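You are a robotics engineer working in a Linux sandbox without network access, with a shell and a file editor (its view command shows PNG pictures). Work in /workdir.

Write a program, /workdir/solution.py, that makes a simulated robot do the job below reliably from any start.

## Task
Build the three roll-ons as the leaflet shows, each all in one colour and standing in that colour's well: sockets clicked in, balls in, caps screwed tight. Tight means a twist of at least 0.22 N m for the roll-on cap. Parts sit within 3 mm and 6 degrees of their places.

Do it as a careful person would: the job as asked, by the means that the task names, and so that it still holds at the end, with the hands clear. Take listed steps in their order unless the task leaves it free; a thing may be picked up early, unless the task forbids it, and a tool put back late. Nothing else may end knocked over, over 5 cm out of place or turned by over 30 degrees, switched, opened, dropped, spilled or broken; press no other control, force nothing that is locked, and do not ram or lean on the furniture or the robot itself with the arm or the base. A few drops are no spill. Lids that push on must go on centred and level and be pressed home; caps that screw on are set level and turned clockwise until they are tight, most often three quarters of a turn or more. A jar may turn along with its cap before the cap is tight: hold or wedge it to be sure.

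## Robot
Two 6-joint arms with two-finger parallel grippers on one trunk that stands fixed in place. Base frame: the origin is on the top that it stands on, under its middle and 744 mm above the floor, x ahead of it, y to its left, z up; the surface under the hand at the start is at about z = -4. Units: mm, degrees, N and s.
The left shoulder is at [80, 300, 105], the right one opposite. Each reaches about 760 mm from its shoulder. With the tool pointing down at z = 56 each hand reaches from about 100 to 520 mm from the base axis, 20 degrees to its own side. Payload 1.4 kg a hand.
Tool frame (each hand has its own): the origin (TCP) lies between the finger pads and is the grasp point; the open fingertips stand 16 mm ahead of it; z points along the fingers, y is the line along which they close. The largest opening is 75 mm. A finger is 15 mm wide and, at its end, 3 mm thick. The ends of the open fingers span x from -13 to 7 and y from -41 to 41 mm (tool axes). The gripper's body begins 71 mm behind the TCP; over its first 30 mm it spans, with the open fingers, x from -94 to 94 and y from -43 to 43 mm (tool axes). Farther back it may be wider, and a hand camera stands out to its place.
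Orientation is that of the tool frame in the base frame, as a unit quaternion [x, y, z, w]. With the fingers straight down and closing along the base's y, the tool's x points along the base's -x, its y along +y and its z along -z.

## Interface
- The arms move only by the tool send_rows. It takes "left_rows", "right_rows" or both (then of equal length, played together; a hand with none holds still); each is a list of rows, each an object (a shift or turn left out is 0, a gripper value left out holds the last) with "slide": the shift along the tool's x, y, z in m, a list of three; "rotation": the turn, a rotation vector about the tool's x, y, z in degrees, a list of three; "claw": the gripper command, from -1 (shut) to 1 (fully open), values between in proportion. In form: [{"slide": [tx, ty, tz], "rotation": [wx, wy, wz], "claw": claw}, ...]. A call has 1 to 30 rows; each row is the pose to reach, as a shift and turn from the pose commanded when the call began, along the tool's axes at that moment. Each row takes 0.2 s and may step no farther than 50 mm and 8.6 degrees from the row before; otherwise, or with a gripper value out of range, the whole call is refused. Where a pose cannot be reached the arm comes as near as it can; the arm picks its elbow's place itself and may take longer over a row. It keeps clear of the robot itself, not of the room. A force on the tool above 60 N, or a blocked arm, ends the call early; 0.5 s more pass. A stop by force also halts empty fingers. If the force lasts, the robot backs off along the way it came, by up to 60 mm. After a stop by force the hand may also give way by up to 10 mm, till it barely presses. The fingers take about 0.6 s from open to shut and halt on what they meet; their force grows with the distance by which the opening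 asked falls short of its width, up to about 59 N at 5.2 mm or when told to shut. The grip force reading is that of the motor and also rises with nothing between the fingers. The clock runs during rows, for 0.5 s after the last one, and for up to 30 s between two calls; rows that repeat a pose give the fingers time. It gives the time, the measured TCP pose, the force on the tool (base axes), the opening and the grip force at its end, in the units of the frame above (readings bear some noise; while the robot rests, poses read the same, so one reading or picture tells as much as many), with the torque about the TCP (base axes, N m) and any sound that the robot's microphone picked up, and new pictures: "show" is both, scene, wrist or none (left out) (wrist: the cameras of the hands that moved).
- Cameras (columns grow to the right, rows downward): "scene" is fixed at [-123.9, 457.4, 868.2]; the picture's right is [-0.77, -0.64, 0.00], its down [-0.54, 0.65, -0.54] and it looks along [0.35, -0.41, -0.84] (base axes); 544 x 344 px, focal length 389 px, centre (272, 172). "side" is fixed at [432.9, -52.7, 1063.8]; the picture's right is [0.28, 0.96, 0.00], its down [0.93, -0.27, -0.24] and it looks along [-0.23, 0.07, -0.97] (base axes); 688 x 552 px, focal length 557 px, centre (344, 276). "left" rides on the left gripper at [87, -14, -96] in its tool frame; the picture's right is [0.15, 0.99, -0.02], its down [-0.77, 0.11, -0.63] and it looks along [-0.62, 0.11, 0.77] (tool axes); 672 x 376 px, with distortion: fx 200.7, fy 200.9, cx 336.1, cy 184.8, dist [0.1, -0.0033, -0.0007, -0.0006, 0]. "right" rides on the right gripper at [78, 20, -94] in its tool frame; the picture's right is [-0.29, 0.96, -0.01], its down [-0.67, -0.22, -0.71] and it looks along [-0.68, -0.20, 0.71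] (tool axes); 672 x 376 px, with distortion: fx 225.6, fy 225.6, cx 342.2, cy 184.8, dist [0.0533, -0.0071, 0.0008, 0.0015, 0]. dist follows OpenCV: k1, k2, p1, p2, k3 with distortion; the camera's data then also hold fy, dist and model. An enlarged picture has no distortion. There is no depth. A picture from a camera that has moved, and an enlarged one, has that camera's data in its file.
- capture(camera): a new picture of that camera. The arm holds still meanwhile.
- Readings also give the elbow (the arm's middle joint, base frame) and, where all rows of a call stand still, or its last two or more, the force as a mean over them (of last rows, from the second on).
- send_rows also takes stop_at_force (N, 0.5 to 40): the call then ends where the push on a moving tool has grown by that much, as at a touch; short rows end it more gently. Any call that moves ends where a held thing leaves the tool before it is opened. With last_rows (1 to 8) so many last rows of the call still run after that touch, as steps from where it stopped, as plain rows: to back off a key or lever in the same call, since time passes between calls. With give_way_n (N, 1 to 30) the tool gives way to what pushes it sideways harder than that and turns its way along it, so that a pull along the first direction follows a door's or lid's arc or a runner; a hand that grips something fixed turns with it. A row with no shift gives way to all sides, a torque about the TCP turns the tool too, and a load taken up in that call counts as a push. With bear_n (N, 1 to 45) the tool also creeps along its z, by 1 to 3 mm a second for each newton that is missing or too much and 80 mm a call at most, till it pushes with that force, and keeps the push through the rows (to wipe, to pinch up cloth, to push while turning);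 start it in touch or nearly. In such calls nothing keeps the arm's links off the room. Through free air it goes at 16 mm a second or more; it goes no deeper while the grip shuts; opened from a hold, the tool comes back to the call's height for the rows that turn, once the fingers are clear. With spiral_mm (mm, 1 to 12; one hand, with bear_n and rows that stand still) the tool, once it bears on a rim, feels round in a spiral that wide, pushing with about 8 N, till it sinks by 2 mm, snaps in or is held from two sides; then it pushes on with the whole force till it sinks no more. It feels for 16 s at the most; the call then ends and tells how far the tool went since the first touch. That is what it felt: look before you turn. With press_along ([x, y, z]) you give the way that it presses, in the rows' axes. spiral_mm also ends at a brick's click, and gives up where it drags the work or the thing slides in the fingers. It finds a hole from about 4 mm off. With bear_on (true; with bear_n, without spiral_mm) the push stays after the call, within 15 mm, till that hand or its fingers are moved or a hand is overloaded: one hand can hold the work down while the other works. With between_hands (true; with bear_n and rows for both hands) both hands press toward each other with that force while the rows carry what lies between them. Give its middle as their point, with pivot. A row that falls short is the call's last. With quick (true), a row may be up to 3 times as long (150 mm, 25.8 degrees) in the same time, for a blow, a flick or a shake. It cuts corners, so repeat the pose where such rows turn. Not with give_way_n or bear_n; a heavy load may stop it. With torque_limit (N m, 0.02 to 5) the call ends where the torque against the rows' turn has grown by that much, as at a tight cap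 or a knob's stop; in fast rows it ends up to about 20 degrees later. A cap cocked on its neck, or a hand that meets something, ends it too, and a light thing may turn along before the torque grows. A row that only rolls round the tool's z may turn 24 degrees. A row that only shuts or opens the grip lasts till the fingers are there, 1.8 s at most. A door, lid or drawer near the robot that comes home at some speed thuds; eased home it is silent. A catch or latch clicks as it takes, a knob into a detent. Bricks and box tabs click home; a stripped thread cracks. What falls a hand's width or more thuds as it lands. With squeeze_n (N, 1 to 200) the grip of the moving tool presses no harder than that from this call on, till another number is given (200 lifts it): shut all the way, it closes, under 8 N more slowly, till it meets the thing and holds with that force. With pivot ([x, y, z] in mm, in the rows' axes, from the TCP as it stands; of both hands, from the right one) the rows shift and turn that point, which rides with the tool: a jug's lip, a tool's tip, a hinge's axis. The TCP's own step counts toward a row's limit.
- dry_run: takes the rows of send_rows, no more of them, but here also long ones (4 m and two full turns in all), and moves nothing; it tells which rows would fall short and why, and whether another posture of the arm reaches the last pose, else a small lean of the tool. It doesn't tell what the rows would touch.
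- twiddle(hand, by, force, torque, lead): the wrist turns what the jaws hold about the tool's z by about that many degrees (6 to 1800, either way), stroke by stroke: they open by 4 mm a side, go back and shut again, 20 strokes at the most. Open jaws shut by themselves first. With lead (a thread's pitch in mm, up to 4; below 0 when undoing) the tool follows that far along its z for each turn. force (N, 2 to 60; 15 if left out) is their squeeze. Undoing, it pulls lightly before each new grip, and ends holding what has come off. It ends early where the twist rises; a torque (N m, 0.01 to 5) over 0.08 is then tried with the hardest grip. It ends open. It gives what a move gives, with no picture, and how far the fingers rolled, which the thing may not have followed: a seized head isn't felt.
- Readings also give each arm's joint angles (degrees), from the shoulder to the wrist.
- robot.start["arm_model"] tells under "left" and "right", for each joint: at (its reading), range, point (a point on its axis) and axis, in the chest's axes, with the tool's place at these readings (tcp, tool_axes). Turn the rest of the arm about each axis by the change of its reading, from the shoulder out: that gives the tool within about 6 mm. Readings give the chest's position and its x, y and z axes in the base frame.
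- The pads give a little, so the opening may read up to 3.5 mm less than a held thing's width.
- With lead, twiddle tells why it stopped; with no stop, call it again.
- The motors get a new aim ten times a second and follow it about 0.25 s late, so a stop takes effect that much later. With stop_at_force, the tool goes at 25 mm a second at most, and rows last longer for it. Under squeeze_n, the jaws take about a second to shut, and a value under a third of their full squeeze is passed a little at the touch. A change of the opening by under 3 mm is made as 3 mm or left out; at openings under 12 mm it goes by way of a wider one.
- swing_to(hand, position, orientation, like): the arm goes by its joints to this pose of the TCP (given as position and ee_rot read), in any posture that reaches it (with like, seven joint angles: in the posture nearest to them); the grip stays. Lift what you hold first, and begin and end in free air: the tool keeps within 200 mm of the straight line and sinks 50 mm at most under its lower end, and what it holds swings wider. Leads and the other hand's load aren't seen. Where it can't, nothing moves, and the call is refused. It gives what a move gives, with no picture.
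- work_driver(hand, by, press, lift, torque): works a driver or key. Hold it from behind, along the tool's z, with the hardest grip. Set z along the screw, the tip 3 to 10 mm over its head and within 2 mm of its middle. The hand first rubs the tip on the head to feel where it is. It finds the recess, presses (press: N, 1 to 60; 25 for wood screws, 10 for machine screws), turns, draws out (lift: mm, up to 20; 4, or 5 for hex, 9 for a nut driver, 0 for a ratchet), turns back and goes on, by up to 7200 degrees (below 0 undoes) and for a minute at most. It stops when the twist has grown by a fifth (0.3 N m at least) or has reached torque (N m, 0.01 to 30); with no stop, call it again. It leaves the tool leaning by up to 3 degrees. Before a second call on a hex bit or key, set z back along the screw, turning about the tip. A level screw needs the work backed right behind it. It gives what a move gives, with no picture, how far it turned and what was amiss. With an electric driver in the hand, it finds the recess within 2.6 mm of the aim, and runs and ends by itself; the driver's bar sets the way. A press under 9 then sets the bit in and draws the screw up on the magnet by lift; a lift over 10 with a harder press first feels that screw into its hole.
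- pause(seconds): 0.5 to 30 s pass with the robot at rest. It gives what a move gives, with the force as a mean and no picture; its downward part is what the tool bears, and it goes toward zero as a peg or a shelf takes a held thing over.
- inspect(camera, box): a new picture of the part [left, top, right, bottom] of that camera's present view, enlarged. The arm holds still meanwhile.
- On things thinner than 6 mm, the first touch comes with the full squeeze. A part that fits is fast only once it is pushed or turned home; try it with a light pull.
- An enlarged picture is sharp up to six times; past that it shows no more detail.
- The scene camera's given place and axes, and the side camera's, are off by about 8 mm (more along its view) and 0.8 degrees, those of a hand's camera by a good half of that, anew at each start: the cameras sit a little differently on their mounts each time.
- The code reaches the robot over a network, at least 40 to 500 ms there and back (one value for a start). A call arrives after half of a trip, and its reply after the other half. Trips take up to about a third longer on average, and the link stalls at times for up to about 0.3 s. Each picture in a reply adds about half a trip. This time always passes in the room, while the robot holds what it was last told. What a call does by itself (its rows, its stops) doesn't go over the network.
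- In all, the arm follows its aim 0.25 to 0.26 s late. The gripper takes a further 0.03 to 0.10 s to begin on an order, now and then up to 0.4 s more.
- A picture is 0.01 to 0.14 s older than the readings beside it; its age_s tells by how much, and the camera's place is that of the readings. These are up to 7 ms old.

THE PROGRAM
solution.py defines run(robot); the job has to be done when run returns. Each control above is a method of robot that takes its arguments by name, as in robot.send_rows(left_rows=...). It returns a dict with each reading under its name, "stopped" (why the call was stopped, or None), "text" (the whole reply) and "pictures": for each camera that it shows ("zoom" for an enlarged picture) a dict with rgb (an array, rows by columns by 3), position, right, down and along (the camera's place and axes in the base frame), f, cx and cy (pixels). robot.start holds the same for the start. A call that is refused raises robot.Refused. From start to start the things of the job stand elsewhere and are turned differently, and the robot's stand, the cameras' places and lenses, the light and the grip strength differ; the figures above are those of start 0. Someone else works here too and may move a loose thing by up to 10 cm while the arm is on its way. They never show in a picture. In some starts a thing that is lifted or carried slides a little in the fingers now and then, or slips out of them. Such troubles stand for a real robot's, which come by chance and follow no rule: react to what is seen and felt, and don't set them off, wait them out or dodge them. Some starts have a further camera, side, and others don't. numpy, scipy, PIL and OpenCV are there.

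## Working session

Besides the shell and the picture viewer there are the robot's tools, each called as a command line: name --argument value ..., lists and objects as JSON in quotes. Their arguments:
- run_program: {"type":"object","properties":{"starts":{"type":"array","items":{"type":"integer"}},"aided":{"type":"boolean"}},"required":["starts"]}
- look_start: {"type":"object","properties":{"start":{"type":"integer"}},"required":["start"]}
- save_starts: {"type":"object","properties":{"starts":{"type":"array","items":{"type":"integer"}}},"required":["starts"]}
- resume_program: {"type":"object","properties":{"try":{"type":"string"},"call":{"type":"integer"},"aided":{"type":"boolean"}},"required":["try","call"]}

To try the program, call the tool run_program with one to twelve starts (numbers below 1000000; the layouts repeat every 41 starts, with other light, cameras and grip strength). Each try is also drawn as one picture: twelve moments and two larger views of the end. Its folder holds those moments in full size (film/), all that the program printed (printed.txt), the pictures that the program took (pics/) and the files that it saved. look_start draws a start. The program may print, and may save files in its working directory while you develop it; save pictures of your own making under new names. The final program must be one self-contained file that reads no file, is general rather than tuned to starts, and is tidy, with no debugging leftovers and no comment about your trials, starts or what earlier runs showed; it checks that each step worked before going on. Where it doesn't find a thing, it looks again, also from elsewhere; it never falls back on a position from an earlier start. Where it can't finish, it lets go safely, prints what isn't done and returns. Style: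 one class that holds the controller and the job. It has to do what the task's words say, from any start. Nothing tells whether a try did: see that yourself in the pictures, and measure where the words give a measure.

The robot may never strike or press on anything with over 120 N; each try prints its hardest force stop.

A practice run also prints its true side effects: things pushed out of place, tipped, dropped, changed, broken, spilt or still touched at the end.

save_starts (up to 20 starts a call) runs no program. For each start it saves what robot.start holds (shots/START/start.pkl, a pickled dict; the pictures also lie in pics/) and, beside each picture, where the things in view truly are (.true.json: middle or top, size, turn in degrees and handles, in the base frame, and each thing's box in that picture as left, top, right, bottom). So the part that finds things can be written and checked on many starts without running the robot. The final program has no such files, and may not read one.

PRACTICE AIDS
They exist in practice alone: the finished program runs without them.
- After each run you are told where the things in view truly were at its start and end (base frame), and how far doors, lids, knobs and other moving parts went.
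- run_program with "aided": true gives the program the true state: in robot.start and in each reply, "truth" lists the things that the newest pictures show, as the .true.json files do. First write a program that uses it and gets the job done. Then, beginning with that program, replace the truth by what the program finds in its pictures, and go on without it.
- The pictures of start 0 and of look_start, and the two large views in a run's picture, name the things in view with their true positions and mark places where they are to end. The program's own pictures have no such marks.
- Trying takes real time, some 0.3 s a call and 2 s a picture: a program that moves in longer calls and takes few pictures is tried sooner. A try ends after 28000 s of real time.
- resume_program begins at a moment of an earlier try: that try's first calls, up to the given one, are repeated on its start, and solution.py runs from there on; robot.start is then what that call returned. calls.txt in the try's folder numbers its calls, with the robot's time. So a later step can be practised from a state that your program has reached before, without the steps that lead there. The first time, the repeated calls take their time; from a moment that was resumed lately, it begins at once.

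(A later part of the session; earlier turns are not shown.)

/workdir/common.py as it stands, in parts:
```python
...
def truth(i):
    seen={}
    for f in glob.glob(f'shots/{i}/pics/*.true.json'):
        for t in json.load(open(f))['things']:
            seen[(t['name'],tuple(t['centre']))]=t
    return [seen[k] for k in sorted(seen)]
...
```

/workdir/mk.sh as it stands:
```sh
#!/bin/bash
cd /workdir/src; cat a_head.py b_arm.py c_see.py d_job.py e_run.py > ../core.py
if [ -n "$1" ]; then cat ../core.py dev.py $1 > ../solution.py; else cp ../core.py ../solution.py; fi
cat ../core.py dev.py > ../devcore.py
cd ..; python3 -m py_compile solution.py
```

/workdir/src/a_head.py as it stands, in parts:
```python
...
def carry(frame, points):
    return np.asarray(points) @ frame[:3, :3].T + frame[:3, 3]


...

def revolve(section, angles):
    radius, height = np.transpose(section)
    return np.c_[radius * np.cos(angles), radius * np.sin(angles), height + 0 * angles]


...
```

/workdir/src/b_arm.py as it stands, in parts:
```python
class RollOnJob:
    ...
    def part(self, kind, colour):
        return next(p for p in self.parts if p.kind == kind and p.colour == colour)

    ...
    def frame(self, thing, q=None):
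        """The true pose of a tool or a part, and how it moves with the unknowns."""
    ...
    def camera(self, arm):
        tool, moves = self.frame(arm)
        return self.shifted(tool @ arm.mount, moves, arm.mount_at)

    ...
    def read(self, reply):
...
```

```bash
cd /workdir && cat src/c_see.py
```

```text
    # ---- Seeing ----

    @staticmethod
    def make_view(picture):
        """A picture with its lens, its colours balanced, and how much of each colour it shows."""
        axes = np.transpose([picture["right"], picture["down"], picture["along"]])
        lens = np.array([[picture["f"], 0, picture["cx"] - 0.5],
                         [0, picture.get("fy", picture["f"]), picture["cy"] - 0.5], [0, 0, 1]])
        image = cv2.GaussianBlur(np.float32(picture["rgb"]), (0, 0), 0.7)
        some = image.reshape(-1, 3)[::11] + 1
        grey = np.vstack([some[some.min(1) > 0.68 * some.max(1)], np.ones(3)])
        image /= np.median(grey / grey.mean(1, keepdims=True), 0)
        red, green, blue = cv2.split(image)
        light = np.maximum(np.maximum(red, green), blue)
        tones = {"pink": red - green - np.maximum(green - blue, 0),
                 "green": green - np.maximum(red, blue),
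                 "blue": 0.85 * (blue - red - 2 * np.maximum(green - 0.75 * blue, 0))}
        tones = {colour: tone / (light + 12) for colour, tone in tones.items()}
        return Record(pose=pose(Rotation.from_matrix(axes).as_matrix(), picture["position"]),
                      lens=lens, warp=np.array(picture.get("dist", np.zeros(5)), float),
                      focal=picture["f"], image=image, light=light, tones=tones,
                      plain=np.max(list(tones.values()), 0) < 0.17,
                      corner=np.array(light.shape[::-1]) - 1)

    @staticmethod
    def project(view, points):
        """The pixels of points given in the camera's frame."""
        flat = np.clip(points[:, :2] / np.maximum(points[:, 2:], 1), -20, 20)
        (k1, k2, p1, p2, _), (x, y) = view.warp, np.clip(flat, -2, 2).T
        r2 = np.minimum(x * x + y * y, 4)
        flat = flat * (1 + k1 * r2 + k2 * r2 * r2)[:, None] + np.c_[
            2 * p1 * x * y + p2 * (r2 + 2 * x * x), p1 * (r2 + 2 * y * y) + 2 * p2 * x * y]
        return flat @ view.lens[:2, :2] + view.lens[:2, 2]

    @staticmethod
    def rays(view, pixels):
        flat = cv2.undistortPointsIter(np.float64(pixels).reshape(-1, 1, 2), view.lens, view.warp,
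                                       None, None, (cv2.TERM_CRITERIA_COUNT, 20, 0))[:, 0]
        return unit(np.c_[flat, np.ones(len(flat))])

    @staticmethod
    def in_sight(view, pixels):
        """Which pixels lie in the picture and not on a gripper."""
        column, row = np.clip(pixels.round(), 0, view.corner).astype(int).T
        return ((pixels > 4) & (pixels < view.corner - 4)).all(1) & ~view.hidden[row, column]

    def photograph(self, arm, subjects):
        """A view from a hand's camera, enlarged on the given parts if there are any."""
        box = None
        if subjects:
            cube = np.vstack([np.eye(3), -np.eye(3)]) * 42
            points = np.vstack([self.middle(p) + cube for p in subjects])
            pixels = self.project(arm.view, carry(inv(self.camera(arm)[0]), points))
            box = np.clip([pixels.min(0), pixels.max(0)], 0, arm.view.corner).astype(int)
        if box is not None and 20 < (box[1] - box[0]).min() and (
                box[1] - box[0] < 0.85 * arm.view.corner).all():
            picture = self.robot.inspect(camera=arm.name, box=box.ravel().tolist())
            view = self.make_view(picture["pictures"]["zoom"])
        else:
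            view = self.make_view(self.robot.capture(camera=arm.name)["pictures"][arm.name])
        view.pose = self.camera(arm)[0]
        hands = np.zeros(view.light.shape, np.uint8)
        for hand in self.arms:
            for block in carry(inv(view.pose) @ self.where(hand), hand_blocks(hand.opening)):
                if block[:, 2].min() > 0:
                    hull = cv2.convexHull(np.int32(self.project(view, block)))
                    cv2.fillConvexPoly(hands, hull, 1)
        near = cv2.distanceTransform(1 - hands, cv2.DIST_L2, 3) < view.focal * 0.03
        dark = np.uint8(near & view.plain & (view.light < 75))
        view.hidden = cv2.dilate(dark, np.ones((7, 7))) > 0
        return view

    def render(self, scene, rays):
        """For each ray, the index of the scene's part that it meets in its colour (-1: in
        another colour, -2: none). A scene lists (part, pose in the camera's frame)."""
        nearest, which = np.full(len(rays), np.inf), np.full(len(rays), -2)
        for index, (part, frame) in enumerate(scene):
            middle = carry(frame, UP * HEIGHT[part.kind] * self.size / 2)
            near = np.flatnonzero(middle @ middle - (rays @ middle) ** 2 < 46 ** 2)
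            if len(near):
                far, coloured = first_hit(SHAPES[part.kind], inv(frame)[:3, 3] / self.size,
                                          rays[near] @ frame[:3, :3])
                closer = far < nearest[near]
                nearest[near[closer]] = far[closer]
                which[near[closer]] = np.where(coloured[closer], index, -1)
        return which

    def trace(self, view, scene, index, reach):
        """Seeks a part's edges within reach of where the scene has them. Gives the outline's
        points in the part's frame, the planes through the camera in which they were found, and
        how many points should show."""
        part, frame = scene[index]
        eye = inv(frame)[:3, 3]
        pixel = norm(eye) / view.focal
        own, tangent, outward = outline(SHAPES[part.kind], eye / self.size, max(1.5, 1.5 * pixel))
        points = carry(frame, own * self.size)
        normal = unit(np.cross(points, tangent @ frame[:3, :3].T))
        normal *= np.sign((normal * (outward @ frame[:3, :3].T)).sum(1))[:, None]
        pixels = self.project(view, points)
        keep = (points[:, 2] > 0.45 * norm(points, axis=1)) & self.in_sight(view, pixels)
        if keep.sum() >= 5:
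            rays = np.vstack([points[keep] + off * normal[keep] for off in (-0.4, 0.4, 2)])
            met = self.render(scene, unit(rays)).reshape(3, -1)
            alike = np.array([p.colour == part.colour for p, _ in scene] + [False, False])
            keep[keep] = (met[0] == index) & ~alike[met[1]] & ~alike[met[2]]
        if keep.sum() < 5:
            return Record(part=part, points=np.zeros((0, 3)), planes=np.zeros((0, 3)), due=0,
                          pixel=pixel)
        own, points, normal, pixels = own[keep], points[keep], normal[keep], pixels[keep]
        along = unit(self.project(view, points + 0.1 * unit(np.cross(points, normal))) - pixels)
        across = along[:, ::-1] * (1, -1)
        span = np.ceil(max(2.5, reach / pixel))
        steps = np.arange(-span - 4, span + 4.1, 0.5)
        grid = np.float32(pixels[:, None] + steps[:, None] * across[:, None])
        colours = cv2.remap(view.image, grid, None, cv2.INTER_LINEAR, None, cv2.BORDER_REPLICATE)
        if part.colour == "white":
            level = np.log(colours + 10)
            drop = np.minimum(np.abs(level[:, 4:-12] - level[:, 12:-4]).max(2), 1)
            drop -= 2.5 * np.abs(level[:, :-16] - level[:, 3:-13]).max(2)
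            merged = 0
        else:
            tone = np.clip(cv2.remap(view.tones[part.colour], grid, None, cv2.INTER_LINEAR, None,
                                     cv2.BORDER_REPLICATE), 0, 0.4)
            drop, merged = tone[:, 3:-13] - tone[:, 13:-3], (tone.min(1) > 0.2).sum()
        drop = drop * (1 - 0.4 * (steps[8:-8] / (span + 1)) ** 2)
        best, found = drop.argmax(1), drop.max(1) > 0.12
        window = colours[np.arange(len(best))[:, None], best[:, None] + np.arange(17)]
        contrast = window[:, 1:4].mean(1) - window[:, -4:-1].mean(1)
        slope = -np.diff((window * contrast[:, None]).sum(2))
        slope = np.maximum(slope - 0.35 * slope.max(1, keepdims=True), 0) + 1e-9
        off = steps[best] + 0.25 + 0.5 * (slope @ np.arange(16)) / slope.sum(1)
        edge = pixels + off[:, None] * across
        found &= self.in_sight(view, edge)
        planes = unit(np.cross(self.rays(view, edge + along), self.rays(view, edge)))
        return Record(part=part, points=own[found], planes=planes[found],
                      due=len(own) - 0.5 * merged, pixel=pixel)

    def match(self, view, scene, members, reach, tilt=3 * DEG):
        """Moves the scene's parts with the given indices, as one, onto their edges."""
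        scene = list(scene)
        first, frame = scene[members[0]]
        centre = carry(frame, UP * HEIGHT[first.kind] * self.size / 2)
        prior = np.diag(1 / np.square([max(reach, 5)] * 3 + [tilt] * 3))
        motion = np.zeros(6)
        for reach in [reach] + list(np.geomspace(reach, 1.5, int(2 * np.log(reach)) + 1)):
            traces = [self.trace(view, scene, index, reach) for index in members]
            planes, due = np.vstack([t.planes for t in traces]), sum(t.due for t in traces)
            if len(planes) < 12:
                return Record(quality=0.0, due=due)
            noise = max(0.3 * reach, 0.6 * traces[0].pixel)
            for _ in range(4):
                points = np.vstack([carry(scene[index][1], t.points * self.size)
                                    for index, t in zip(members, traces)])
                errors = (points * planes).sum(1)
                rows = np.c_[planes, np.cross(points - centre, planes)]
                weighed = rows.T / (noise + errors ** 2 / (2 * noise)) ** 2 * 40 / len(errors)
                cover = inv(weighed @ rows + prior)
                step = -cover @ (weighed @ errors + prior @ motion)
                move = pose(turn(step[3:]), centre + step[:3]) @ pose(place=-centre)
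                motion, centre = motion + step, centre + step[:3]
                for index in members:
                    scene[index] = scene[index][0], move @ scene[index][1]
        quality = (np.abs(errors) < 0.35 + 0.5 * traces[0].pixel).sum() / due
        return Record(quality=quality, due=due, traces=traces, shift=motion[:3], centre=centre,
                      cover=cover[:3, :3], scene=scene)

    def fill(self, view, scene, members):
        """The share of some parts that is in sight, and the share of that in their colour."""
        shown = right = whole = 0
        for index in members:
            part, frame = scene[index]
            spots = np.random.default_rng(0).uniform((-1, -1, 0), (1, 1, 1), (300, 3))
            spots *= np.array([RADIUS[part.kind]] * 2 + [HEIGHT[part.kind]]) * self.size
            rays = unit(carry(frame, spots))
            whole += (self.render([scene[index]], rays) == 0).sum()
            rays = rays[(self.render(scene, rays) == index) & (rays[:, 2] > 0.45)]
            pixels = self.project(view, rays * 100)
            column, row = pixels[self.in_sight(view, pixels)].round().astype(int).T
            mask = view.plain if part.colour == "white" else view.tones[part.colour] > 0.14
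            shown, right = shown + len(row), right + mask[row, column].sum()
        return shown / max(whole, 1), right / max(shown, 1)

    def spots(self, view, colour):
        """Pixels in the middle of patches of a colour, the widest patches first."""
        if colour == "white":
            even = cv2.morphologyEx(view.light * view.plain, cv2.MORPH_OPEN, np.ones((5, 5)))
            masks = [even > level * np.percentile(view.light, 90) for level in (0.55, 0.7, 0.9)]
        else:
            masks = [view.tones[colour] > 0.17]
        found = []
        for mask in masks:
            mask = cv2.morphologyEx(np.uint8(mask), cv2.MORPH_OPEN, np.ones((2, 2)))
            for border in cv2.findContours(mask, cv2.RETR_EXTERNAL, cv2.CHAIN_APPROX_SIMPLE)[0]:
                if colour != "white":
                    cv2.drawContours(mask, [border], 0, 1, -1)
            width = cv2.distanceTransform(np.pad(mask, 1), cv2.DIST_L2, 5)[1:-1, 1:-1]
            peaks = (width >= cv2.dilate(width, np.ones((15, 15)))) & (width > view.focal / 45)
            for row, column in np.argwhere(peaks):
                found.append((width[row, column], np.array([column, row])))
        chosen = []
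        for width, pixel in sorted(found, key=lambda f: -f[0]):
            ray = view.pose[:3, :3] @ self.rays(view, pixel)[0]
            far = (self.table + 25 - view.pose[2, 3]) / min(ray[2], -1e-3)
            fits = 6 < width * far / view.focal < (34 if colour == "white" else 70)
            if far < 520 and fits and all(norm(pixel - p) > 0.8 * w for w, p in chosen):
                chosen.append((width, pixel))
        return [pixel for _, pixel in chosen]

    def scene(self, view, parts):
        return [(part, inv(view.pose) @ self.where(part)) for part in parts]

    def identify(self, view, known, pixel, choices):
        """The best match, if any is good, of one of some parts, standing at a pixel."""
        ray = view.pose[:3, :3] @ self.rays(view, pixel)[0]
        slack = 9 + 350 * np.sqrt(self.cover[self.size_at, self.size_at]) + 2 * view.doubt
        best = None
        for part in choices:
            was, part.on = part.on, "table"
            stack = [(p, inv(self.where(part)) @ self.where(p)) for p in self.stack(part)]
            part.on = was
            top = max(frame[2, 3] + HEIGHT[p.kind] * self.size for p, frame in stack)
            floor = self.table + (part.kind != "well") * TRAY_FLOOR
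            members = list(range(len(stack)))
            for share in (0.8, 0.3) if top > 55 else (0.5 if part.kind == "ball" else 0.7,):
                place = view.pose[:3, 3] + ray * (floor + share * top - view.pose[2, 3]) / ray[2]
                foot = inv(view.pose) @ pose(place=np.r_[place[:2], floor])
                fit = self.match(view, [(p, foot @ f) for p, f in stack] + known, members, 14)
                if fit.quality < (best.quality if best else 0.7) or fit.due < 30:
                    continue
                fit.part, fit.frame = part, view.pose @ fit.scene[0][1]
                shown, right = self.fill(view, fit.scene, members)
                if (abs(fit.frame[2, 3] - floor) < slack and right > 0.85
                        and shown > 0.6 / len(stack) and fit.frame[2, 2] > np.cos(13 * DEG)):
                    best = fit
        return best

    def discover(self, view, missing):
        """Looks for the missing parts in those patches of colour that nothing else explains."""
        traces = []
        for colour in sorted({part.colour for part in missing}):
            for pixel in self.spots(view, colour)[:12]:
                choices = list({p.kind: p for p in missing[::-1]
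                                if p.colour == colour and not p.seen}.values())
                gone = [p for lost in missing if not lost.seen for p in self.stack(lost)]
                known = self.scene(view, [p for p in self.placed() if p not in gone])
                around = pixel + view.focal / 70 * np.array([(0, 0), (1, 1), (1, -1), (-1, 1), (-1, -1)])
                alike = [entry for entry in known if entry[0].colour == colour]
                if not choices or (self.render(alike, self.rays(view, around)) > -2).any():
                    continue
                fit = self.identify(view, known, pixel, choices)
                if fit is None or any(norm((view.pose @ f - fit.frame)[:3, 3]) < 25
                                      for _, f in known):
                    continue
                well = fit.part.kind == "well"
                foot = np.r_[fit.frame[:2, 3], self.table + (0 if well else TRAY_FLOOR)]
                self.put(fit.part, "table", pose(place=foot),
                         (30, 30, 3 if fit.part.on and not well else 0.4), 0.2)
                for part in self.stack(fit.part):
                    part.seen = True
                traces += fit.traces
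        return traces

    def placed(self):
        """All parts whose place is known."""
        return [p for root in self.parts if root.on == "table" or root.on in self.arms
                for p in self.stack(root)]

    def spread(self, arm, part, point):
        """The covariance of a point of a part (or of the table), in a hand camera's frame."""
        camera, moves = self.camera(arm)
        moves = (self.frame(part) if part else self.seat("well", "table"))[1] - moves
        rows = camera[:3, :3].T @ (moves[:3] + np.cross(moves[3:].T, point).T)
        return rows @ self.cover @ rows.T

    def absorb(self, arm, prior, traces, widths):
        """Fits the unknowns to traced edges, ever less tolerant of stray ones."""
        cover = self.cover
        traces = [t for t in traces if len(t.points)]
        for width in widths if traces else ():
            camera, camera_moves = self.camera(arm)
            all_rows, all_errors = [], []
            for t in traces:
                frame, moves = self.frame(t.part)
                points, planes = carry(frame, t.points * self.size), t.planes @ camera[:3, :3].T
                errors = ((points - camera[:3, 3]) * planes).sum(1)
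                rows = np.c_[planes, np.cross(points, planes)] @ (moves - camera_moves)
                rows[:, self.size_at] += (t.points @ frame[:3, :3].T * planes).sum(1)
                noise = (0.07 + 0.25 * t.pixel) * (2 if t.part.kind == "ball" else 1)
                weight = min(1, 25 / len(errors)) ** 0.5 / noise / (1 + (errors / noise / width) ** 2)
                all_rows.append(rows * weight[:, None])
                all_errors.append(errors * weight)
            self.state, cover = self.weigh(prior, np.vstack(all_rows), np.concatenate(all_errors))
        return cover

    def look(self, arm, *subjects):
        """Takes a picture and learns from it. Afterwards part.seen tells what it showed."""
        self.forget(arm.rest_at, [0.6] * 3 + [0.15 * DEG] * 3)
        view = self.photograph(arm, subjects)
        ahead = carry(view.pose, (0, -80, 250))
        view.doubt = np.sqrt(view.pose[2, :3] @ self.spread(arm, None, ahead) @ view.pose[2, :3])
        placed = self.placed()
        scene, traces = self.scene(view, placed), []
        missing = [p for p in self.parts if p.on is None]
        for part in self.parts:
            part.seen = False
        for root in sorted((p for p in placed if p.on not in self.parts),
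                           key=lambda p: norm(self.middle(p) - view.pose[:3, 3])):
            members = [placed.index(p) for p in self.stack(root)]
            shown = self.fill(view, scene, members)[0]
            if shown < 0.15 or norm(self.middle(root) - view.pose[:3, 3]) > 480:
                continue
            spread = self.spread(arm, root, self.middle(root))
            reach = np.clip(2 * np.sqrt(np.trace(spread)), 5, 25)
            fit = self.match(view, scene, members, reach, (10 if root.on is arm else 3) * DEG)
            if fit.quality > 0.6 and fit.due > 20 and self.fill(view, fit.scene, members)[1] > 0.8:
                if fit.shift @ inv(spread + fit.cover + 0.1 * np.eye(3)) @ fit.shift > 14:
                    self.doubt(root.at[:2 if root.kind == "well" else 3], norm(fit.shift))
                scene = fit.scene
                traces += fit.traces
                for part in self.stack(root):
                    part.seen = True
            elif shown > 0.6 / len(members) and root.on == "table":
                missing.insert(0, root)
        prior = self.state.copy()
        self.absorb(arm, prior, traces, (300, 100, 20, 6))
        view.pose = self.camera(arm)[0]
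        before = self.state.copy()
        traces += self.discover(view, missing)
        prior = np.where(self.state == before, prior, self.state)
        self.absorb(arm, prior, traces, (300, 100, 20, 6))
        view.pose = self.camera(arm)[0]
        scene = self.scene(view, self.placed())
        traces = [self.trace(view, scene, index, 1.5) for index, (p, _) in enumerate(scene) if p.seen]
        self.cover = self.absorb(arm, prior, traces, (4, 3))
        view.pose, view.traces = self.camera(arm)[0], traces
        return view
```

```bash
cd /workdir && cat src/d_job.py src/e_run.py src/dev.py src/m1.py t0.py common.py
```

```text
    # ---- Finding the things ----

    def other(self, arm):
        return self.arms[arm is self.arms[0]]

    def survey(self):
        """Finds all parts, and calibrates each arm by viewing them in different postures."""
        for arm in self.arms:
            self.anchor(arm)
            self.travel(arm, self.lookout(arm, 0, 190), 75)
        for arm in self.arms:
            for bearing, distance, lean, roll in ((0, 190, 0, 0), (0, 300, 0, 0), (-10, 270, 0, -65),
                                                  (-42, 300, 0, 0), (-35, 300, 0, 70),
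                                                  (-25, 260, 25, 45), (-42, 290, 28, 0)):
                self.travel(arm, self.lookout(arm, arm.side * bearing * DEG, distance, lean * DEG,
                                              arm.side * roll * DEG, 125 if lean else 150))
                self.look(arm)
            self.park(arm)
        self.search([p for p in self.parts if p.on is None])

    def search(self, parts, near=None):
        """Looks about, first near a place, till the given parts are found."""
        posts = [(arm, arm.side * bearing * DEG, distance) for distance in (290, 170, 400)
                 for bearing in (-25, 25, -55, 0, 50, -80) for arm in self.arms]
        if near is not None:
            posts.sort(key=lambda post: norm(
                (post[0].points[0] + turn(UP * post[1])[:, 0] * (post[2] + 40) - near)[:2]))
        for arm, bearing, distance in posts:
            if all(p.on for p in parts):
                return
            self.park(self.other(arm))
            self.travel(arm, self.lookout(arm, bearing, distance))
            self.look(arm)
        if not all(p.on for p in parts):
            raise RuntimeError("not found: " + ", ".join(
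                f"{p.colour} {p.kind}" for p in parts if not p.on))

    def refind(self, part):
        place, part.on = self.middle(part), None
        self.search([part], place)

    # ---- Planning ----

    def hand_points(self, arm, opening, load=None):
        """Points on the gripper, its camera and its load, in the tool frame."""
        mix = np.array([[1, 0], [0.5, 0.5], [0, 1]])
        points = [(np.kron(np.kron(mix[:2], mix), mix) @ hand_blocks(opening)).reshape(-1, 3),
                  carry(arm.mount, [(x, y, z) for x in (-14, 14) for y in (-14, 14)
                                    for z in (-24, 2)])]
        if load:
            shape, angles = SHAPES[load.kind], np.arange(12) * np.pi / 6
            points += [carry(inv(self.where(arm)) @ self.where(load),
                             revolve(corner[:2] * self.size, angles)) for corner in shape]
        return np.vstack(points)

    def obstacles(self, *skipped):
        """A function that gives the least room between some points and the things around."""
        parts = [p for p in self.placed() if p not in skipped and p.on not in self.arms]
        middles = np.array([self.middle(p) for p in parts])[:, None]
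        axes = np.array([self.where(p)[:3, 2] for p in parts])[:, None]
        radii, halves = self.size * np.array(
            [(54 if p.kind == "well" else RADIUS[p.kind], HEIGHT[p.kind] / 2) for p in parts]).T

        def room(points):
            off = points - middles
            along = (off * axes).sum(2)
            side = np.sqrt(np.maximum((off * off).sum(2) - along ** 2, 0)) - radii[:, None]
            over = np.abs(along) - halves[:, None]
            gap = np.where((side > 0) & (over > 0), np.hypot(side, over), np.maximum(side, over))
            least = min(gap.min(), points[:, 2].min() - self.table - TRAY_FLOOR)
            if self.leaflet is not None:
                least = min(least, carry(inv(self.leaflet), points)[:, 2].min())
            return least
        return room

    def grasp_pose(self, arm, kind, frame, lean, roll):
        """The tool's pose that grips a part of this kind standing at a frame."""
        point = carry(frame, UP * FITS[kind].grip * self.size)
        attitude = self.attitude(arm, point, lean, roll)
        return pose(attitude, point - attitude @ (-1, 0, FITS[kind].ahead))

    def width(self, part):
        return 2 * RADIUS[part.kind] * self.size

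    def best_roll(self, arm, part, frame, lean, opening, rise, room):
        """The (merit, roll) of the best way to grip a part at a frame, with a rise above it."""
        body, best = self.hand_points(arm, opening), (-np.inf, 0.0)
        for roll in np.arange(-105, 106, 15) * DEG:
            tool = self.grasp_pose(arm, part.kind, frame, lean, roll)
            qs = [self.solve(arm, raised(tool, height), 3 * DEG, 1) for height in (0, rise)]
            if qs[0] is None or qs[1] is None:
                continue
            gap = min(room(carry(raised(tool, height), body)) for height in (0, 12, 30))
            ease = min(self.leeway(arm, qs[0]) / DEG, 15) / 5 + min(qs[1][2] / DEG, 55) / 8
            if gap > 0:
                best = max(best, (min(gap, 8) + min(gap, 16) + ease - 2 * abs(roll), roll))
        return best

    def plan(self, part, target):
        """Chooses the arm, the lean of the grip and the rolls for taking and for setting a part."""
        fit, plans = FITS[part.kind], []
        there, rise = self.seat(part.kind, target)[0], (fit.mouth - fit.seat) * self.size + 6
        rooms = self.obstacles(part), self.obstacles(part, *self.stack(self.bottle_under(target)))
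        for arm in self.arms:
            for lean in np.array([0, 8, 16, 24, 32, 40, 48]) * DEG:
                set_down = self.best_roll(arm, part, there, lean, self.width(part) + 12, rise,
                                          rooms[1])
                if set_down[0] == -np.inf:
                    continue
                for first in (0, 15 * DEG, 30 * DEG) if part.kind == "ball" else (lean,):
                    take = self.best_roll(arm, part, self.where(part), first,
                                          self.width(part) + 18, 30, rooms[0])
                    plans.append(Record(merit=take[0] + set_down[0] - 7 * (lean + first), arm=arm,
                                        take=(first, take[1]), set_down=(lean, set_down[1])))
        plans = [plan for plan in plans if plan.merit > -np.inf]
        if not plans:
            raise RuntimeError("no arm reaches both places")
        return max(plans, key=lambda plan: plan.merit)

    def bottle_under(self, target):
        return target.on if target.kind == "socket" else self.part("bottle", target.colour)

    # ---- Handling ----

    def take(self, arm, part, lean, roll):
        """Grips a part and lifts it."""
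        def grasp():
            return self.grasp_pose(arm, part.kind, self.where(part), lean, roll)
        fit, expected = FITS[part.kind], self.middle(part)
        clear = (HEIGHT[part.kind] - fit.grip) * self.size + 28
        self.park(self.other(arm))
        self.travel(arm, self.solve_near(arm, raised(grasp(), clear)), self.width(part) + 18)
        for subjects in ((), (part,)):
            self.look(arm, *subjects)
            if not part.seen:
                self.refind(part)
                raise RuntimeError("it was not at its place")
            if norm(self.middle(part) - expected) > 8:
                raise RuntimeError("it has been moved")
            if not subjects:
                self.settle(arm, raised(grasp(), clear - 8), 2.5, 2)
                self.follow(arm, self.line(arm, grasp()))
        self.settle(arm, grasp(), 1.0)
        if norm((grasp() - self.where(arm))[:3, 3]) > 4:
            raise RuntimeError("the fingers did not get round it")
        local = inv(self.where(arm)) @ self.where(part)
        self.grip(arm, 0, squeeze_n=fit.squeeze)
        if not -6 < arm.opening - self.width(part) < 3:
            self.grip(arm, self.width(part) + 18)
            raise RuntimeError("the grip missed it")
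        local[1, 3] -= carry(local, UP * fit.grip * self.size)[1]
        self.put(part, arm, self.where(arm) @ local, (1.5, 1.5, 1.5), 3)
        self.follow(arm, self.line(arm, raised(self.where(arm), 25)))
        self.check_hold(arm, part)

    def check_hold(self, arm, part, *subjects):
        """Sees how a part now sits in the fingers, together with other subjects."""
        if arm.opening < self.width(part) - 9:
            raise RuntimeError("it slipped out")
        self.look(arm, part, *subjects)

    def fitting_pose(self, arm, part, target, height, like):
        """The tool's pose, turned about like the given one, with its part a height over its seat."""
        local = inv(self.where(arm)) @ self.where(part)
        seat = self.seat(part.kind, target)[0]
        attitude, point = like[:3, :3], UP * RADIUS["ball"] * self.size
        if part.kind != "ball":
            attitude = turn_between(attitude @ local[:3, 2], UP) @ attitude
        return pose(attitude, seat[:3, 3] + point + UP * height - attitude @ carry(local, point))

    def offset(self, part, target):
        """Where a part's foot is from its seat, and its tilt."""
        frame, seat = self.where(part), self.seat(part.kind, target)[0]
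        if part.kind == "ball":
            return self.middle(part) - seat[:3, 3] - UP * RADIUS["ball"] * self.size, 0.0
        return frame[:3, 3] - seat[:3, 3], np.arccos(min(frame[2, 2], 1))

    def line_up(self, arm, part, target, lean, roll):
        """Brings the held part just over the part that takes it."""
        fit, well = FITS[part.kind], self.part("well", target.colour)
        mouth, expected = (fit.mouth - fit.seat) * self.size, self.middle(well)
        like = self.grasp_pose(arm, part.kind, self.seat(part.kind, target)[0], lean, roll)
        self.travel(arm, self.solve_near(arm, self.fitting_pose(arm, part, target, mouth + 16, like)))
        self.doubt(part.at, (1.5, 0.2, 1.5, DEG, 3 * DEG, DEG))
        for attempt in range(5):
            self.check_hold(arm, part, *self.stack(well))
            if not well.seen:
                self.refind(well)
            if norm(self.middle(well) - expected) > 10:
                raise RuntimeError("the holder has been moved")
            off, tilt = self.offset(part, target)
            if attempt and norm(off[:2]) < 0.6 + 0.15 * attempt and tilt < 1.5 * DEG:
                break
            goal = self.fitting_pose(arm, part, target, mouth + 4, like)
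            self.follow(arm, self.line(arm, goal))
            self.settle(arm, goal, 0.5)
        return like

    def push(self, arm, point, force, torque=(0, 0, 0)):
        """The joint offsets by which the tool exerts a force at a point, and a torque."""
        _, axes, points = self.forward(arm, arm.q)
        return (np.cross(axes, point - points) @ force / 1000 + axes @ torque) / STIFFNESS

    def lower(self, arm, part, target, like, height):
        self.follow(arm, self.line(arm, self.fitting_pose(arm, part, target, height, like), 3),
                    free=False)
        return self.offset(part, target)[0][2]

    def let_go(self, arm, part, on):
        """Opens the fingers, lifts them clear and looks at where the part is left."""
        self.relax(arm)
        frame = self.where(part)
        self.grip(arm, self.width(part) + 12)
        self.put(part, on, frame, (1.5, 1.5, 5), 2)
        self.follow(arm, self.line(arm, raised(self.where(arm), 45)))
        self.look(arm, part, on)


def run(robot):
    RollOnJob(robot).run()

import pickle, time, traceback, re, copy
np.set_printoptions(precision=1,suppress=True,linewidth=220)
class Spy:
    def __init__(s,robot): s.r=robot;s.start=robot.start;s.Refused=robot.Refused;s.n=0;s.t=0;s.truth=robot.start.get('truth');s.pic=None;s.out=[];s.calls=[]
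    def __getattr__(s,name):
        def call(**k):
            r=getattr(s.r,name)(**k);s.n+=1;s.t=r.get('t',s.t)
            if r.get('pictures'):
                s.truth=r.get('truth');p=dict(list(r['pictures'].values())[0]);p['rgb']=cv2.imencode('.png',p['rgb'])[1];s.pic=p
            else:
                x=' | '.join(l for l in r['text'].split('\n') if not re.match(r'(t:|left_|right_|chest|head pan|left joints allow|right joints allow)',l))
                if x: s.out.append(f'#{s.n} {s.t} TEXT {x}')
            return r
        return call
class Dev(RollOnJob):
    def __init__(s,robot):
        super().__init__(Spy(robot));s.snaps=[];s.t0=time.time();s.moves=[]
    def say(s,*a): s.robot.out.append(f'#{s.robot.n} {s.robot.t} '+re.sub(' +',' ',' '.join(str(x) for x in a)))
    def dump(s): 
        d={k:v for k,v in s.__dict__.items() if k not in('robot','snaps','t0','moves','heard','views')}
        for a in s.arms: a.view=Record(**{k:v for k,v in vars(a.view).items() if k in('pose','lens','warp','focal','corner')})
        return pickle.dumps(d)
    def mark(s,tag): s.snaps.append(dict(k='mark',n=s.robot.n,tag=tag,state=s.dump()));s.say('MARK',tag,'real',int(time.time()-s.t0),'cpu',int(time.process_time()))
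    def nm(s,p): return p.colour[0]+p.kind[:2]
    def look(s,arm,*sub):
        st=s.dump();t=time.process_time();was={p.number:(p.on,s.middle(p) if p in s.placed() else None) for p in s.parts}
        v=super().look(arm,*sub)
        s.snaps.append(dict(k='look',n=s.robot.n,state=st,arm=arm.name,sub=[p.number for p in sub],pic=s.robot.pic,truth=s.robot.truth,after=s.state.copy()))
        def d(p):
            if was[p.number][1] is None: return '+'
            m=norm(s.middle(p)-was[p.number][1]);return '(%.0f)'%m if m>2 else ''
        s.say('look',arm.name[0],'f%d'%v.focal,' '.join(s.nm(p)+d(p) for p in s.parts if p.seen),'| unseen',[s.nm(p) for p in sub if not p.seen],'rest',s.state[arm.rest_at[:3]],'s%.3f'%s.size,'%.1fs'%(time.process_time()-t))
        return v
    def plan(s,part,*a,**k):
        p=super().plan(part,*a,**k)
        if p: s.say('plan',s.nm(part),p.arm.name,'%.1f'%p.merit,np.array(p.take)/DEG,np.array(p.set_down)/DEG)
        return p
    def offset(s,part,target):
        o=super().offset(part,target);a=part.on if part.on in s.arms else None
        s.say('  off',s.nm(part),o[0],'tilt %.1f'%(o[1]/DEG),*(('F',a.force,'w',a.opening) if a else ()));return o
    def follow(s,arm,path,*a,**k):
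        q0=arm.q.copy();super().follow(arm,path,*a,**k)
        s.moves.append(dict(n=s.robot.n,arm=arm.name,q0=q0,goal=path[-1],q=arm.q.copy(),aim=arm.aim_q.copy(),way=arm.way.copy(),free=k.get('free',True),err=(s.forward(arm,arm.q)[0]-s.forward(arm,path[-1])[0])[:3,3]))
    def report(s):
        for a in s.arms:
            sd=np.sqrt(np.diag(s.cover));s.say(a.name,'base',s.state[a.base_at[:3]],s.state[a.base_at[3:5]]/DEG,'off',s.state[a.joints_at[0]]/DEG,'play*10',s.state[a.joints_at[3]]/DEG*10,'mount',s.state[a.mount_at[:3]],'+-',sd[a.mount_at[:3]],'drag*10',a.drag/DEG*10)
        s.say('table %.1f size %.3f'%(s.table,s.size),*[f'{s.nm(p)}{s.middle(p).round().astype(int)}' for p in s.placed()])
    def true(s,part):
        n={'bottle':'roll-on bottle','socket':'ball socket','cap':'roll-on cap','ball':'roller ball','well':'marble holder'}[part.kind];m=s.middle(part)
        c=[t for t in s.robot.truth or [] if t['name']==n]
        if c:
            t=min(c,key=lambda t:norm(t['centre']-m));return (s.nm(part),t['centre'],t['yaw'],t['tilt'])
def run(robot):
    job=Dev(robot)
    try: main(job)
    except Exception: job.say(traceback.format_exc()[-900:])
    finally:
        job.mark('end')
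        open('out.txt','w').write('\n'.join(job.robot.out)+'\n');pickle.dump((job.snaps,job.moves),open('log.pkl','wb'))
def main(s):
    s.survey();s.report();s.mark('surveyed')
    for c in COLOURS:
        part,target=s.part('bottle',c),s.part('well',c)
        p=s.plan(part,target);a=p.arm
        s.take(a,part,*p.take);s.say('w',a.opening,s.width(part),s.true(part))
        like=s.line_up(a,part,target,*p.set_down);s.say(s.true(part))
        s.lower(a,part,target,like,-2)
        s.let_go(a,part,target);s.offset(part,target);s.say(s.true(part))
        s.mark(c)
    s.report()
from common import *; import devcore as C, time,sys
from devcore import *
class Fake:
    Refused=KeyError
    def __init__(s,i): s.start=load(i)
    def capture(s,camera): return dict(pictures={camera:s.start['pictures'][camera]},text='')
for i in range(int(sys.argv[1]),int(sys.argv[2])):
    j=Dev(Fake(i));j.robot.out=[]
    if i==0:
        for a in j.arms:
            q=np.array([30,20,70,50,110,40])*DEG;print(j.backward(a,j.forward(a,q)[0])/DEG)
    for a in j.arms: j.look(a)
    j.robot.truth=truth(i)
    print(i,'size %.2f'%j.size,[(j.nm(p),int(norm(j.middle(p)-j.true(p)[1]))) for p in j.placed()],[l.split()[-1] for l in j.robot.out])
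import pickle,json,glob,numpy as np,cv2
def load(i): return pickle.load(open(f'shots/{i}/start.pkl','rb'))
def truth(i):
    seen={}
    for f in glob.glob(f'shots/{i}/pics/*.true.json'):
        for t in json.load(open(f))['things']:
            seen[(t['name'],tuple(t['centre']))]=t
    return [seen[k] for k in sorted(seen)]
def save(n,rgb): cv2.imwrite(n,np.ascontiguousarray(rgb[:,:,::-1]))
def grid(ims,c):
    h=max(i.shape[0] for i in ims);w=max(i.shape[1] for i in ims)
    r=(len(ims)+c-1)//c
    o=np.zeros((h*r,w*c,3),np.uint8)
    for k,i in enumerate(ims): o[k//c*h:k//c*h+i.shape[0],k%c*w:k%c*w+i.shape[1]]=i
    return o
import re,os
np.set_printoptions(precision=1,suppress=True,linewidth=200)
def last(k=1): return sorted(glob.glob('runs/*'),key=lambda d:int(d.split('/')[1].split('_')[0]))[-k]
def rundir(n): return glob.glob('runs/%03d_*'%n)[0]
def extra(text): return ' | '.join(l for l in text.split('\n') if not re.match(r'(t:|left_|right_|chest|head pan|left joints allow|right joints allow)',l))
```

View /workdir/start0/pics/000_scene.png

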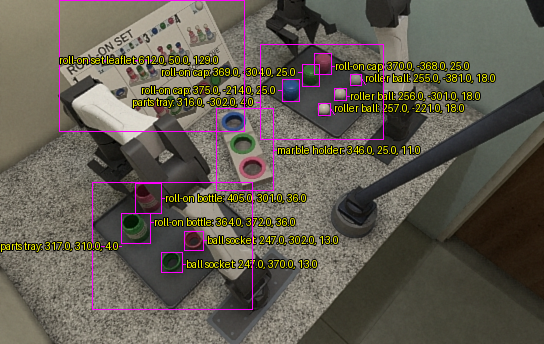

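View /workdir/start0/pics/000_left.png

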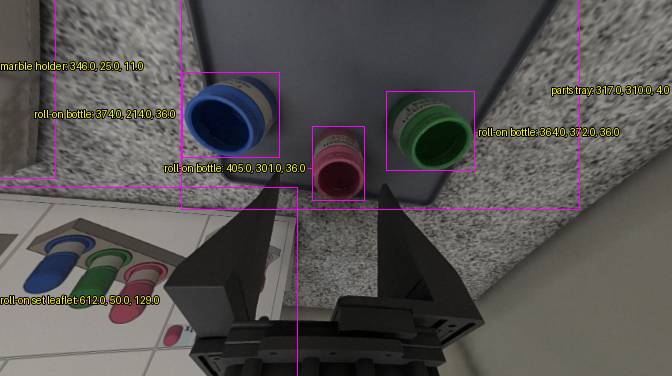

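```bash
cd /workdir && ls runs runs/* | head -60; ls tmp | head -50; python3 -c "
from common import *
for t in truth(5): print(t)
"
```

```text
runs:
003_start5
004_start5
005_start5
006_start5
007_start5
008_start46
008_start5

runs/003_start5:
calls.txt
film
film.png
holder.png
leaf.png
ltray.png
pics
printed.txt
rtray.png
solution.py

runs/004_start5:
calls.txt
film
film.png
log.pkl
pics
printed.txt
solution.py

runs/005_start5:
calls.txt
film
film.png
log.pkl
pics
printed.txt
solution.py

runs/006_start5:
calls.txt
film
film.png
log.pkl
pics
printed.txt
solution.py

runs/007_start5:
calls.txt
film
film.png
log.pkl
pics
printed.txt
solution.py

runs/008_start46:
calls.txt
film
a.png
poses5.pkl
{'name': 'ball socket', 'centre': [227.0, 366.0, 15.0], 'size': [41.0, 41.0, 26.0], 'yaw': 126.0, 'tilt': 0, 'foot_top_z': [3.0, 28.0]}
{'name': 'ball socket', 'centre': [230.0, 300.0, 15.0], 'size': [41.0, 41.0, 26.0], 'yaw': -88.0, 'tilt': 0, 'foot_top_z': [3.0, 28.0]}
{'name': 'ball socket', 'centre': [276.0, 207.0, 15.0], 'size': [41.0, 41.0, 26.0], 'yaw': -83.0, 'tilt': 0, 'foot_top_z': [3.0, 28.0]}
{'name': 'marble holder', 'centre': [341.0, -21.0, 13.0], 'size': [245.0, 81.0, 30.0], 'yaw': 95.0, 'tilt': 0, 'foot_top_z': [-2.0, 28.0]}
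{'name': 'parts tray', 'centre': [307.0, 293.0, 6.0], 'size': [255.0, 289.0, 15.0], 'yaw': -83.0, 'tilt': 0, 'foot_top_z': [-2.0, 13.0], 'box': [194, -25, 553, 149]}
{'name': 'parts tray', 'centre': [384.0, -324.0, 6.0], 'size': [255.0, 289.0, 15.0], 'yaw': -79.0, 'tilt': 0, 'foot_top_z': [-2.0, 13.0]}
{'name': 'roll-on bottle', 'centre': [363.0, 214.0, 38.0], 'size': [47.0, 47.0, 70.0], 'yaw': -3.0, 'tilt': 0, 'foot_top_z': [3.0, 73.0], 'box': [155, -22, 274, 64]}
{'name': 'roll-on bottle', 'centre': [449.0, -381.0, 38.0], 'size': [47.0, 47.0, 70.0], 'yaw': -178.0, 'tilt': 0, 'foot_top_z': [3.0, 73.0]}
{'name': 'roll-on bottle', 'centre': [449.0, -322.0, 38.0], 'size': [47.0, 47.0, 70.0], 'yaw': -147.0, 'tilt': 0, 'foot_top_z': [3.0, 73.0]}
{'name': 'roll-on cap', 'centre': [353.0, 364.0, 27.0], 'size': [50.0, 50.0, 48.0], 'yaw': 103.0, 'tilt': 0, 'foot_top_z': [3.0, 50.0], 'box': [392, 11, 475, 98]}
{'name': 'roll-on cap', 'centre': [360.0, 291.0, 27.0], 'size': [50.0, 50.0, 48.0], 'yaw': -96.0, 'tilt': 0, 'foot_top_z': [3.0, 50.0], 'box': [303, -8, 373, 82]}
{'name': 'roll-on cap', 'centre': [416.0, -220.0, 27.0], 'size': [50.0, 50.0, 48.0], 'yaw': 14.0, 'tilt': 0, 'foot_top_z': [3.0, 50.0]}
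{'name': 'roll-on set leaflet', 'centre': [641.0, -36.0, 131.0], 'size': [420.0, 193.0, 265.0], 'yaw': -85.0, 'tilt': 0, 'foot_top_z': [-2.0, 264.0], 'box': [-28, 117, 203, 383]}
{'name': 'roller ball', 'centre': [312.0, -259.0, 20.0], 'size': [34.0, 34.0, 34.0], 'yaw': 29.0, 'tilt': 0, 'foot_top_z': [3.0, 37.0]}
{'name': 'roller ball', 'centre': [327.0, -335.0, 20.0], 'size': [34.0, 34.0, 34.0], 'yaw': -22.0, 'tilt': 0, 'foot_top_z': [3.0, 37.0]}
{'name': 'roller ball', 'centre': [342.0, -411.0, 20.0], 'size': [34.0, 34.0, 34.0], 'yaw': -71.0, 'tilt': 0, 'foot_top_z': [3.0, 37.0]}
```

```bash
cd /workdir && python3 - <<'E'
import re
p='src/a_head.py';s=open(p).read()
s=s.replace('''def revolve(section, angles):''','''def misses(sights, planes):
    """The angles by which lines of sight miss planes, and their change with the lines' ends."""
    far = norm(sights, axis=1, keepdims=True)
    angles = (sights * planes).sum(1, keepdims=True) / far
    return angles[:, 0], (planes - angles * sights / far) / far


def revolve(section, angles):''')
open(p,'w').write(s)
p='src/c_see.py';s=open(p).read()
s=s.replace('''                errors = (points * planes).sum(1)
                rows = np.c_[planes, np.cross(points - centre, planes)]
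''','''                errors, slopes = (v * norm(centre) for v in misses(points, planes))
                rows = np.c_[slopes, np.cross(points - centre, slopes)]
''')
s=s.replace('''                points, planes = carry(frame, t.points * self.size), t.planes @ camera[:3, :3].T
                errors = ((points - camera[:3, 3]) * planes).sum(1)
                rows = np.c_[planes, np.cross(points, planes)] @ (moves - camera_moves)
                rows[:, self.size_at] += (t.points @ frame[:3, :3].T * planes).sum(1)
                noise = (0.07 + 0.25 * t.pixel) * (2 if t.part.kind == "ball" else 1)
''','''                points = carry(frame, t.points * self.size)
                errors, slopes = misses(points - camera[:3, 3], t.planes @ camera[:3, :3].T)
                rows = np.c_[slopes, np.cross(points, slopes)] @ (moves - camera_moves)
                rows[:, self.size_at] += (t.points @ frame[:3, :3].T * slopes).sum(1)
                noise = (0.07 + 0.25 * t.pixel) / t.far * (2 if t.part.kind == "ball" else 1)
''')
s=s.replace('''                      due=len(own) - 0.5 * merged, pixel=pixel)''','''                      due=len(own) - 0.5 * merged, pixel=pixel, far=norm(eye))''')
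open(p,'w').write(s)
E
./mk.sh m1.py; sed -i 's/for p in j.placed()\]/for p in j.placed() if p.kind!="well"]/' t0.py; sed -i "s/'size %.2f'%j.size/'size %.2f (%.2f)'%(j.size,[t['size'][0] for t in truth(i) if 'holder' in t['name']][0]\/245)/" t0.py; python3 t0.py 0 40
```

```text
[ 30.  20.  70.  50. 110.  40.]
[ 30.  20.  70.  50. 110.  40.]
0 size 1.00 (1.01) [('pbo', 1), ('bbo', 2), ('pca', 6), ('gca', 5), ('bca', 5)] ['0.8s', '0.8s']
1 size 0.86 (0.87) [('pbo', 5), ('bbo', 7), ('wba', 7), ('pca', 8), ('gca', 12), ('bca', 15)] ['1.2s', '0.8s']
2 size 1.01 (1.01) [('pbo', 15), ('gbo', 12), ('bbo', 17), ('wba', 9), ('wba', 15), ('pca', 10), ('gca', 14), ('bca', 4)] ['0.8s', '0.9s']
3 size 0.89 (0.87) [('pbo', 9), ('gbo', 11), ('bbo', 7), ('pca', 7), ('gca', 6), ('bca', 8)] ['1.0s', '0.8s']
4 size 0.86 (0.87) [('pbo', 9), ('gbo', 9), ('pca', 6), ('gca', 4)] ['0.9s', '0.8s']
5 size 0.92 (1.00) [('pbo', 4), ('bbo', 73), ('pca', 10), ('gca', 12)] ['0.8s', '0.8s']
6 size 0.91 (0.89) [('pbo', 9), ('gbo', 1), ('pca', 12), ('gca', 5), ('bca', 11)] ['0.7s', '0.8s']
7 size 0.92 (0.93) [('pbo', 4), ('gbo', 4), ('bbo', 6), ('pca', 6), ('bca', 7)] ['1.1s', '0.7s']
8 size 1.02 (1.00) [('pbo', 7), ('gbo', 9), ('bbo', 16), ('pso', 498), ('pca', 10), ('gca', 13), ('bca', 6)] ['0.8s', '0.7s']
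9 size 0.94 (0.96) [('pbo', 5), ('gbo', 6), ('pso', 3), ('gso', 5), ('pca', 15), ('gca', 2), ('bca', 7)] ['1.3s', '0.6s']
10 size 0.94 (0.95) [('pbo', 5), ('gbo', 3), ('bbo', 4), ('bso', 7), ('wba', 10), ('pca', 11), ('gca', 8), ('bca', 4)] ['0.9s', '0.7s']
11 size 0.91 (0.90) [('pbo', 3), ('pso', 4), ('gso', 2), ('pca', 2), ('gca', 3), ('bca', 4)] ['1.1s', '0.7s']
12 size 0.91 (0.92) [('pbo', 68), ('gbo', 5), ('bbo', 5), ('gca', 3), ('bca', 6)] ['0.8s', '0.6s']
13 size 0.90 (0.89) [('pbo', 4), ('gbo', 4), ('bbo', 6), ('gca', 3), ('bca', 6)] ['0.7s', '0.8s']
14 size 0.93 (0.93) [('pbo', 4), ('bbo', 5), ('wba', 5), ('wba', 5), ('wba', 4), ('pca', 3), ('gca', 4), ('bca', 4)] ['1.1s', '0.6s']
15 size 0.98 (1.00) [('gbo', 3), ('bbo', 6), ('pca', 8), ('gca', 12), ('bca', 9)] ['1.1s', '0.6s']
16 size 0.98 (1.02) [('pbo', 11), ('bbo', 13), ('pca', 6), ('gca', 467), ('bca', 9)] ['1.1s', '0.6s']
17 size 0.96 (0.93) [('pbo', 16), ('gbo', 6), ('bbo', 2), ('pca', 1), ('gca', 4), ('bca', 6)] ['0.8s', '0.7s']
18 size 0.96 (0.95) [('pbo', 5), ('gbo', 2), ('bbo', 4), ('pca', 12), ('gca', 7), ('bca', 3)] ['1.1s', '0.7s']
19 size 0.94 (0.94) [('pbo', 4), ('gbo', 4), ('bbo', 7), ('pso', 4), ('gso', 8), ('bso', 3), ('pca', 8), ('gca', 4), ('bca', 6)] ['1.5s', '0.6s']
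20 size 0.89 (0.90) [('pbo', 7), ('bbo', 2), ('gso', 3), ('pca', 3), ('gca', 3)] ['1.0s', '0.7s']
21 size 0.89 (0.88) [('pbo', 3), ('gbo', 6), ('bbo', 4), ('pca', 3), ('gca', 2), ('bca', 1)] ['0.8s', '0.8s']
22 size 0.94 (0.94) [('pbo', 7), ('bbo', 6), ('bso', 9), ('pca', 9), ('gca', 5), ('bca', 5)] ['1.0s', '0.7s']
23 size 0.96 (0.95) [('pbo', 18), ('gbo', 24), ('bbo', 10), ('bso', 489), ('pca', 4), ('gca', 4)] ['1.0s', '0.7s']
24 size 0.95 (0.92) [('pbo', 77), ('gbo', 15), ('bbo', 2), ('gca', 1), ('bca', 3)] ['0.9s', '0.8s']
25 size 0.97 (0.99) [('pbo', 11), ('gbo', 9), ('bbo', 7), ('pca', 9), ('gca', 10), ('bca', 9)] ['1.2s', '0.7s']
26 size 0.91 (0.88) [('pbo', 7), ('gbo', 22), ('pso', 12), ('gso', 16), ('bso', 8), ('pca', 15), ('gca', 3), ('bca', 5)] ['0.9s', '0.7s']
27 size 0.93 (0.90) [('pbo', 6), ('bbo', 97), ('bso', 611), ('pca', 6), ('gca', 6)] ['0.9s', '0.7s']
28 size 0.93 (0.94) [('pbo', 4), ('bbo', 15), ('pca', 8), ('gca', 10), ('bca', 6)] ['1.0s', '0.8s']
29 size 0.96 (0.97) [('pbo', 5), ('bbo', 2), ('wba', 0), ('gca', 1)] ['1.5s', '0.7s']
30 size 0.91 (0.91) [('pbo', 10), ('gbo', 13), ('bbo', 2), ('gca', 2), ('bca', 1)] ['1.2s', '0.8s']
31 size 0.95 (0.98) [('pbo', 7), ('gbo', 6), ('bbo', 7), ('gso', 10), ('pca', 13), ('gca', 13), ('bca', 15)] ['1.0s', '0.7s']
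32 size 0.97 (0.96) [('pbo', 4), ('bbo', 2), ('pca', 1), ('gca', 2), ('bca', 4)] ['0.8s', '0.8s']
33 size 0.98 (0.98) [('pbo', 6), ('gbo', 3), ('bbo', 6), ('gso', 522), ('pca', 4), ('gca', 1), ('bca', 6)] ['0.9s', '0.7s']
34 size 0.89 (0.89) [('pbo', 3), ('gbo', 3), ('bbo', 5), ('bso', 2), ('pca', 5), ('gca', 11), ('bca', 5)] ['1.1s', '0.7s']
35 size 0.97 (0.99) [('pbo', 7), ('gso', 5), ('pca', 5), ('gca', 2)] ['1.3s', '0.6s']
36 size 0.93 (0.91) [('pbo', 5), ('gbo', 8), ('bbo', 3), ('gso', 407), ('pca', 4), ('gca', 7), ('bca', 3)] ['1.3s', '0.9s']
37 size 0.92 (0.92) [('pbo', 5), ('gbo', 11), ('bbo', 2), ('pso', 157), ('bso', 10), ('bca', 1)] ['1.2s', '0.6s']
38 size 0.89 (0.87) [('gbo', 10), ('bbo', 14), ('pca', 9), ('bca', 8)] ['0.9s', '0.9s']
39 size 0.97 (0.99) [('pbo', 2), ('gbo', 4), ('bbo', 5), ('bso', 8), ('pca', 7), ('gca', 0), ('bca', 14)] ['0.9s', '0.8s']
```

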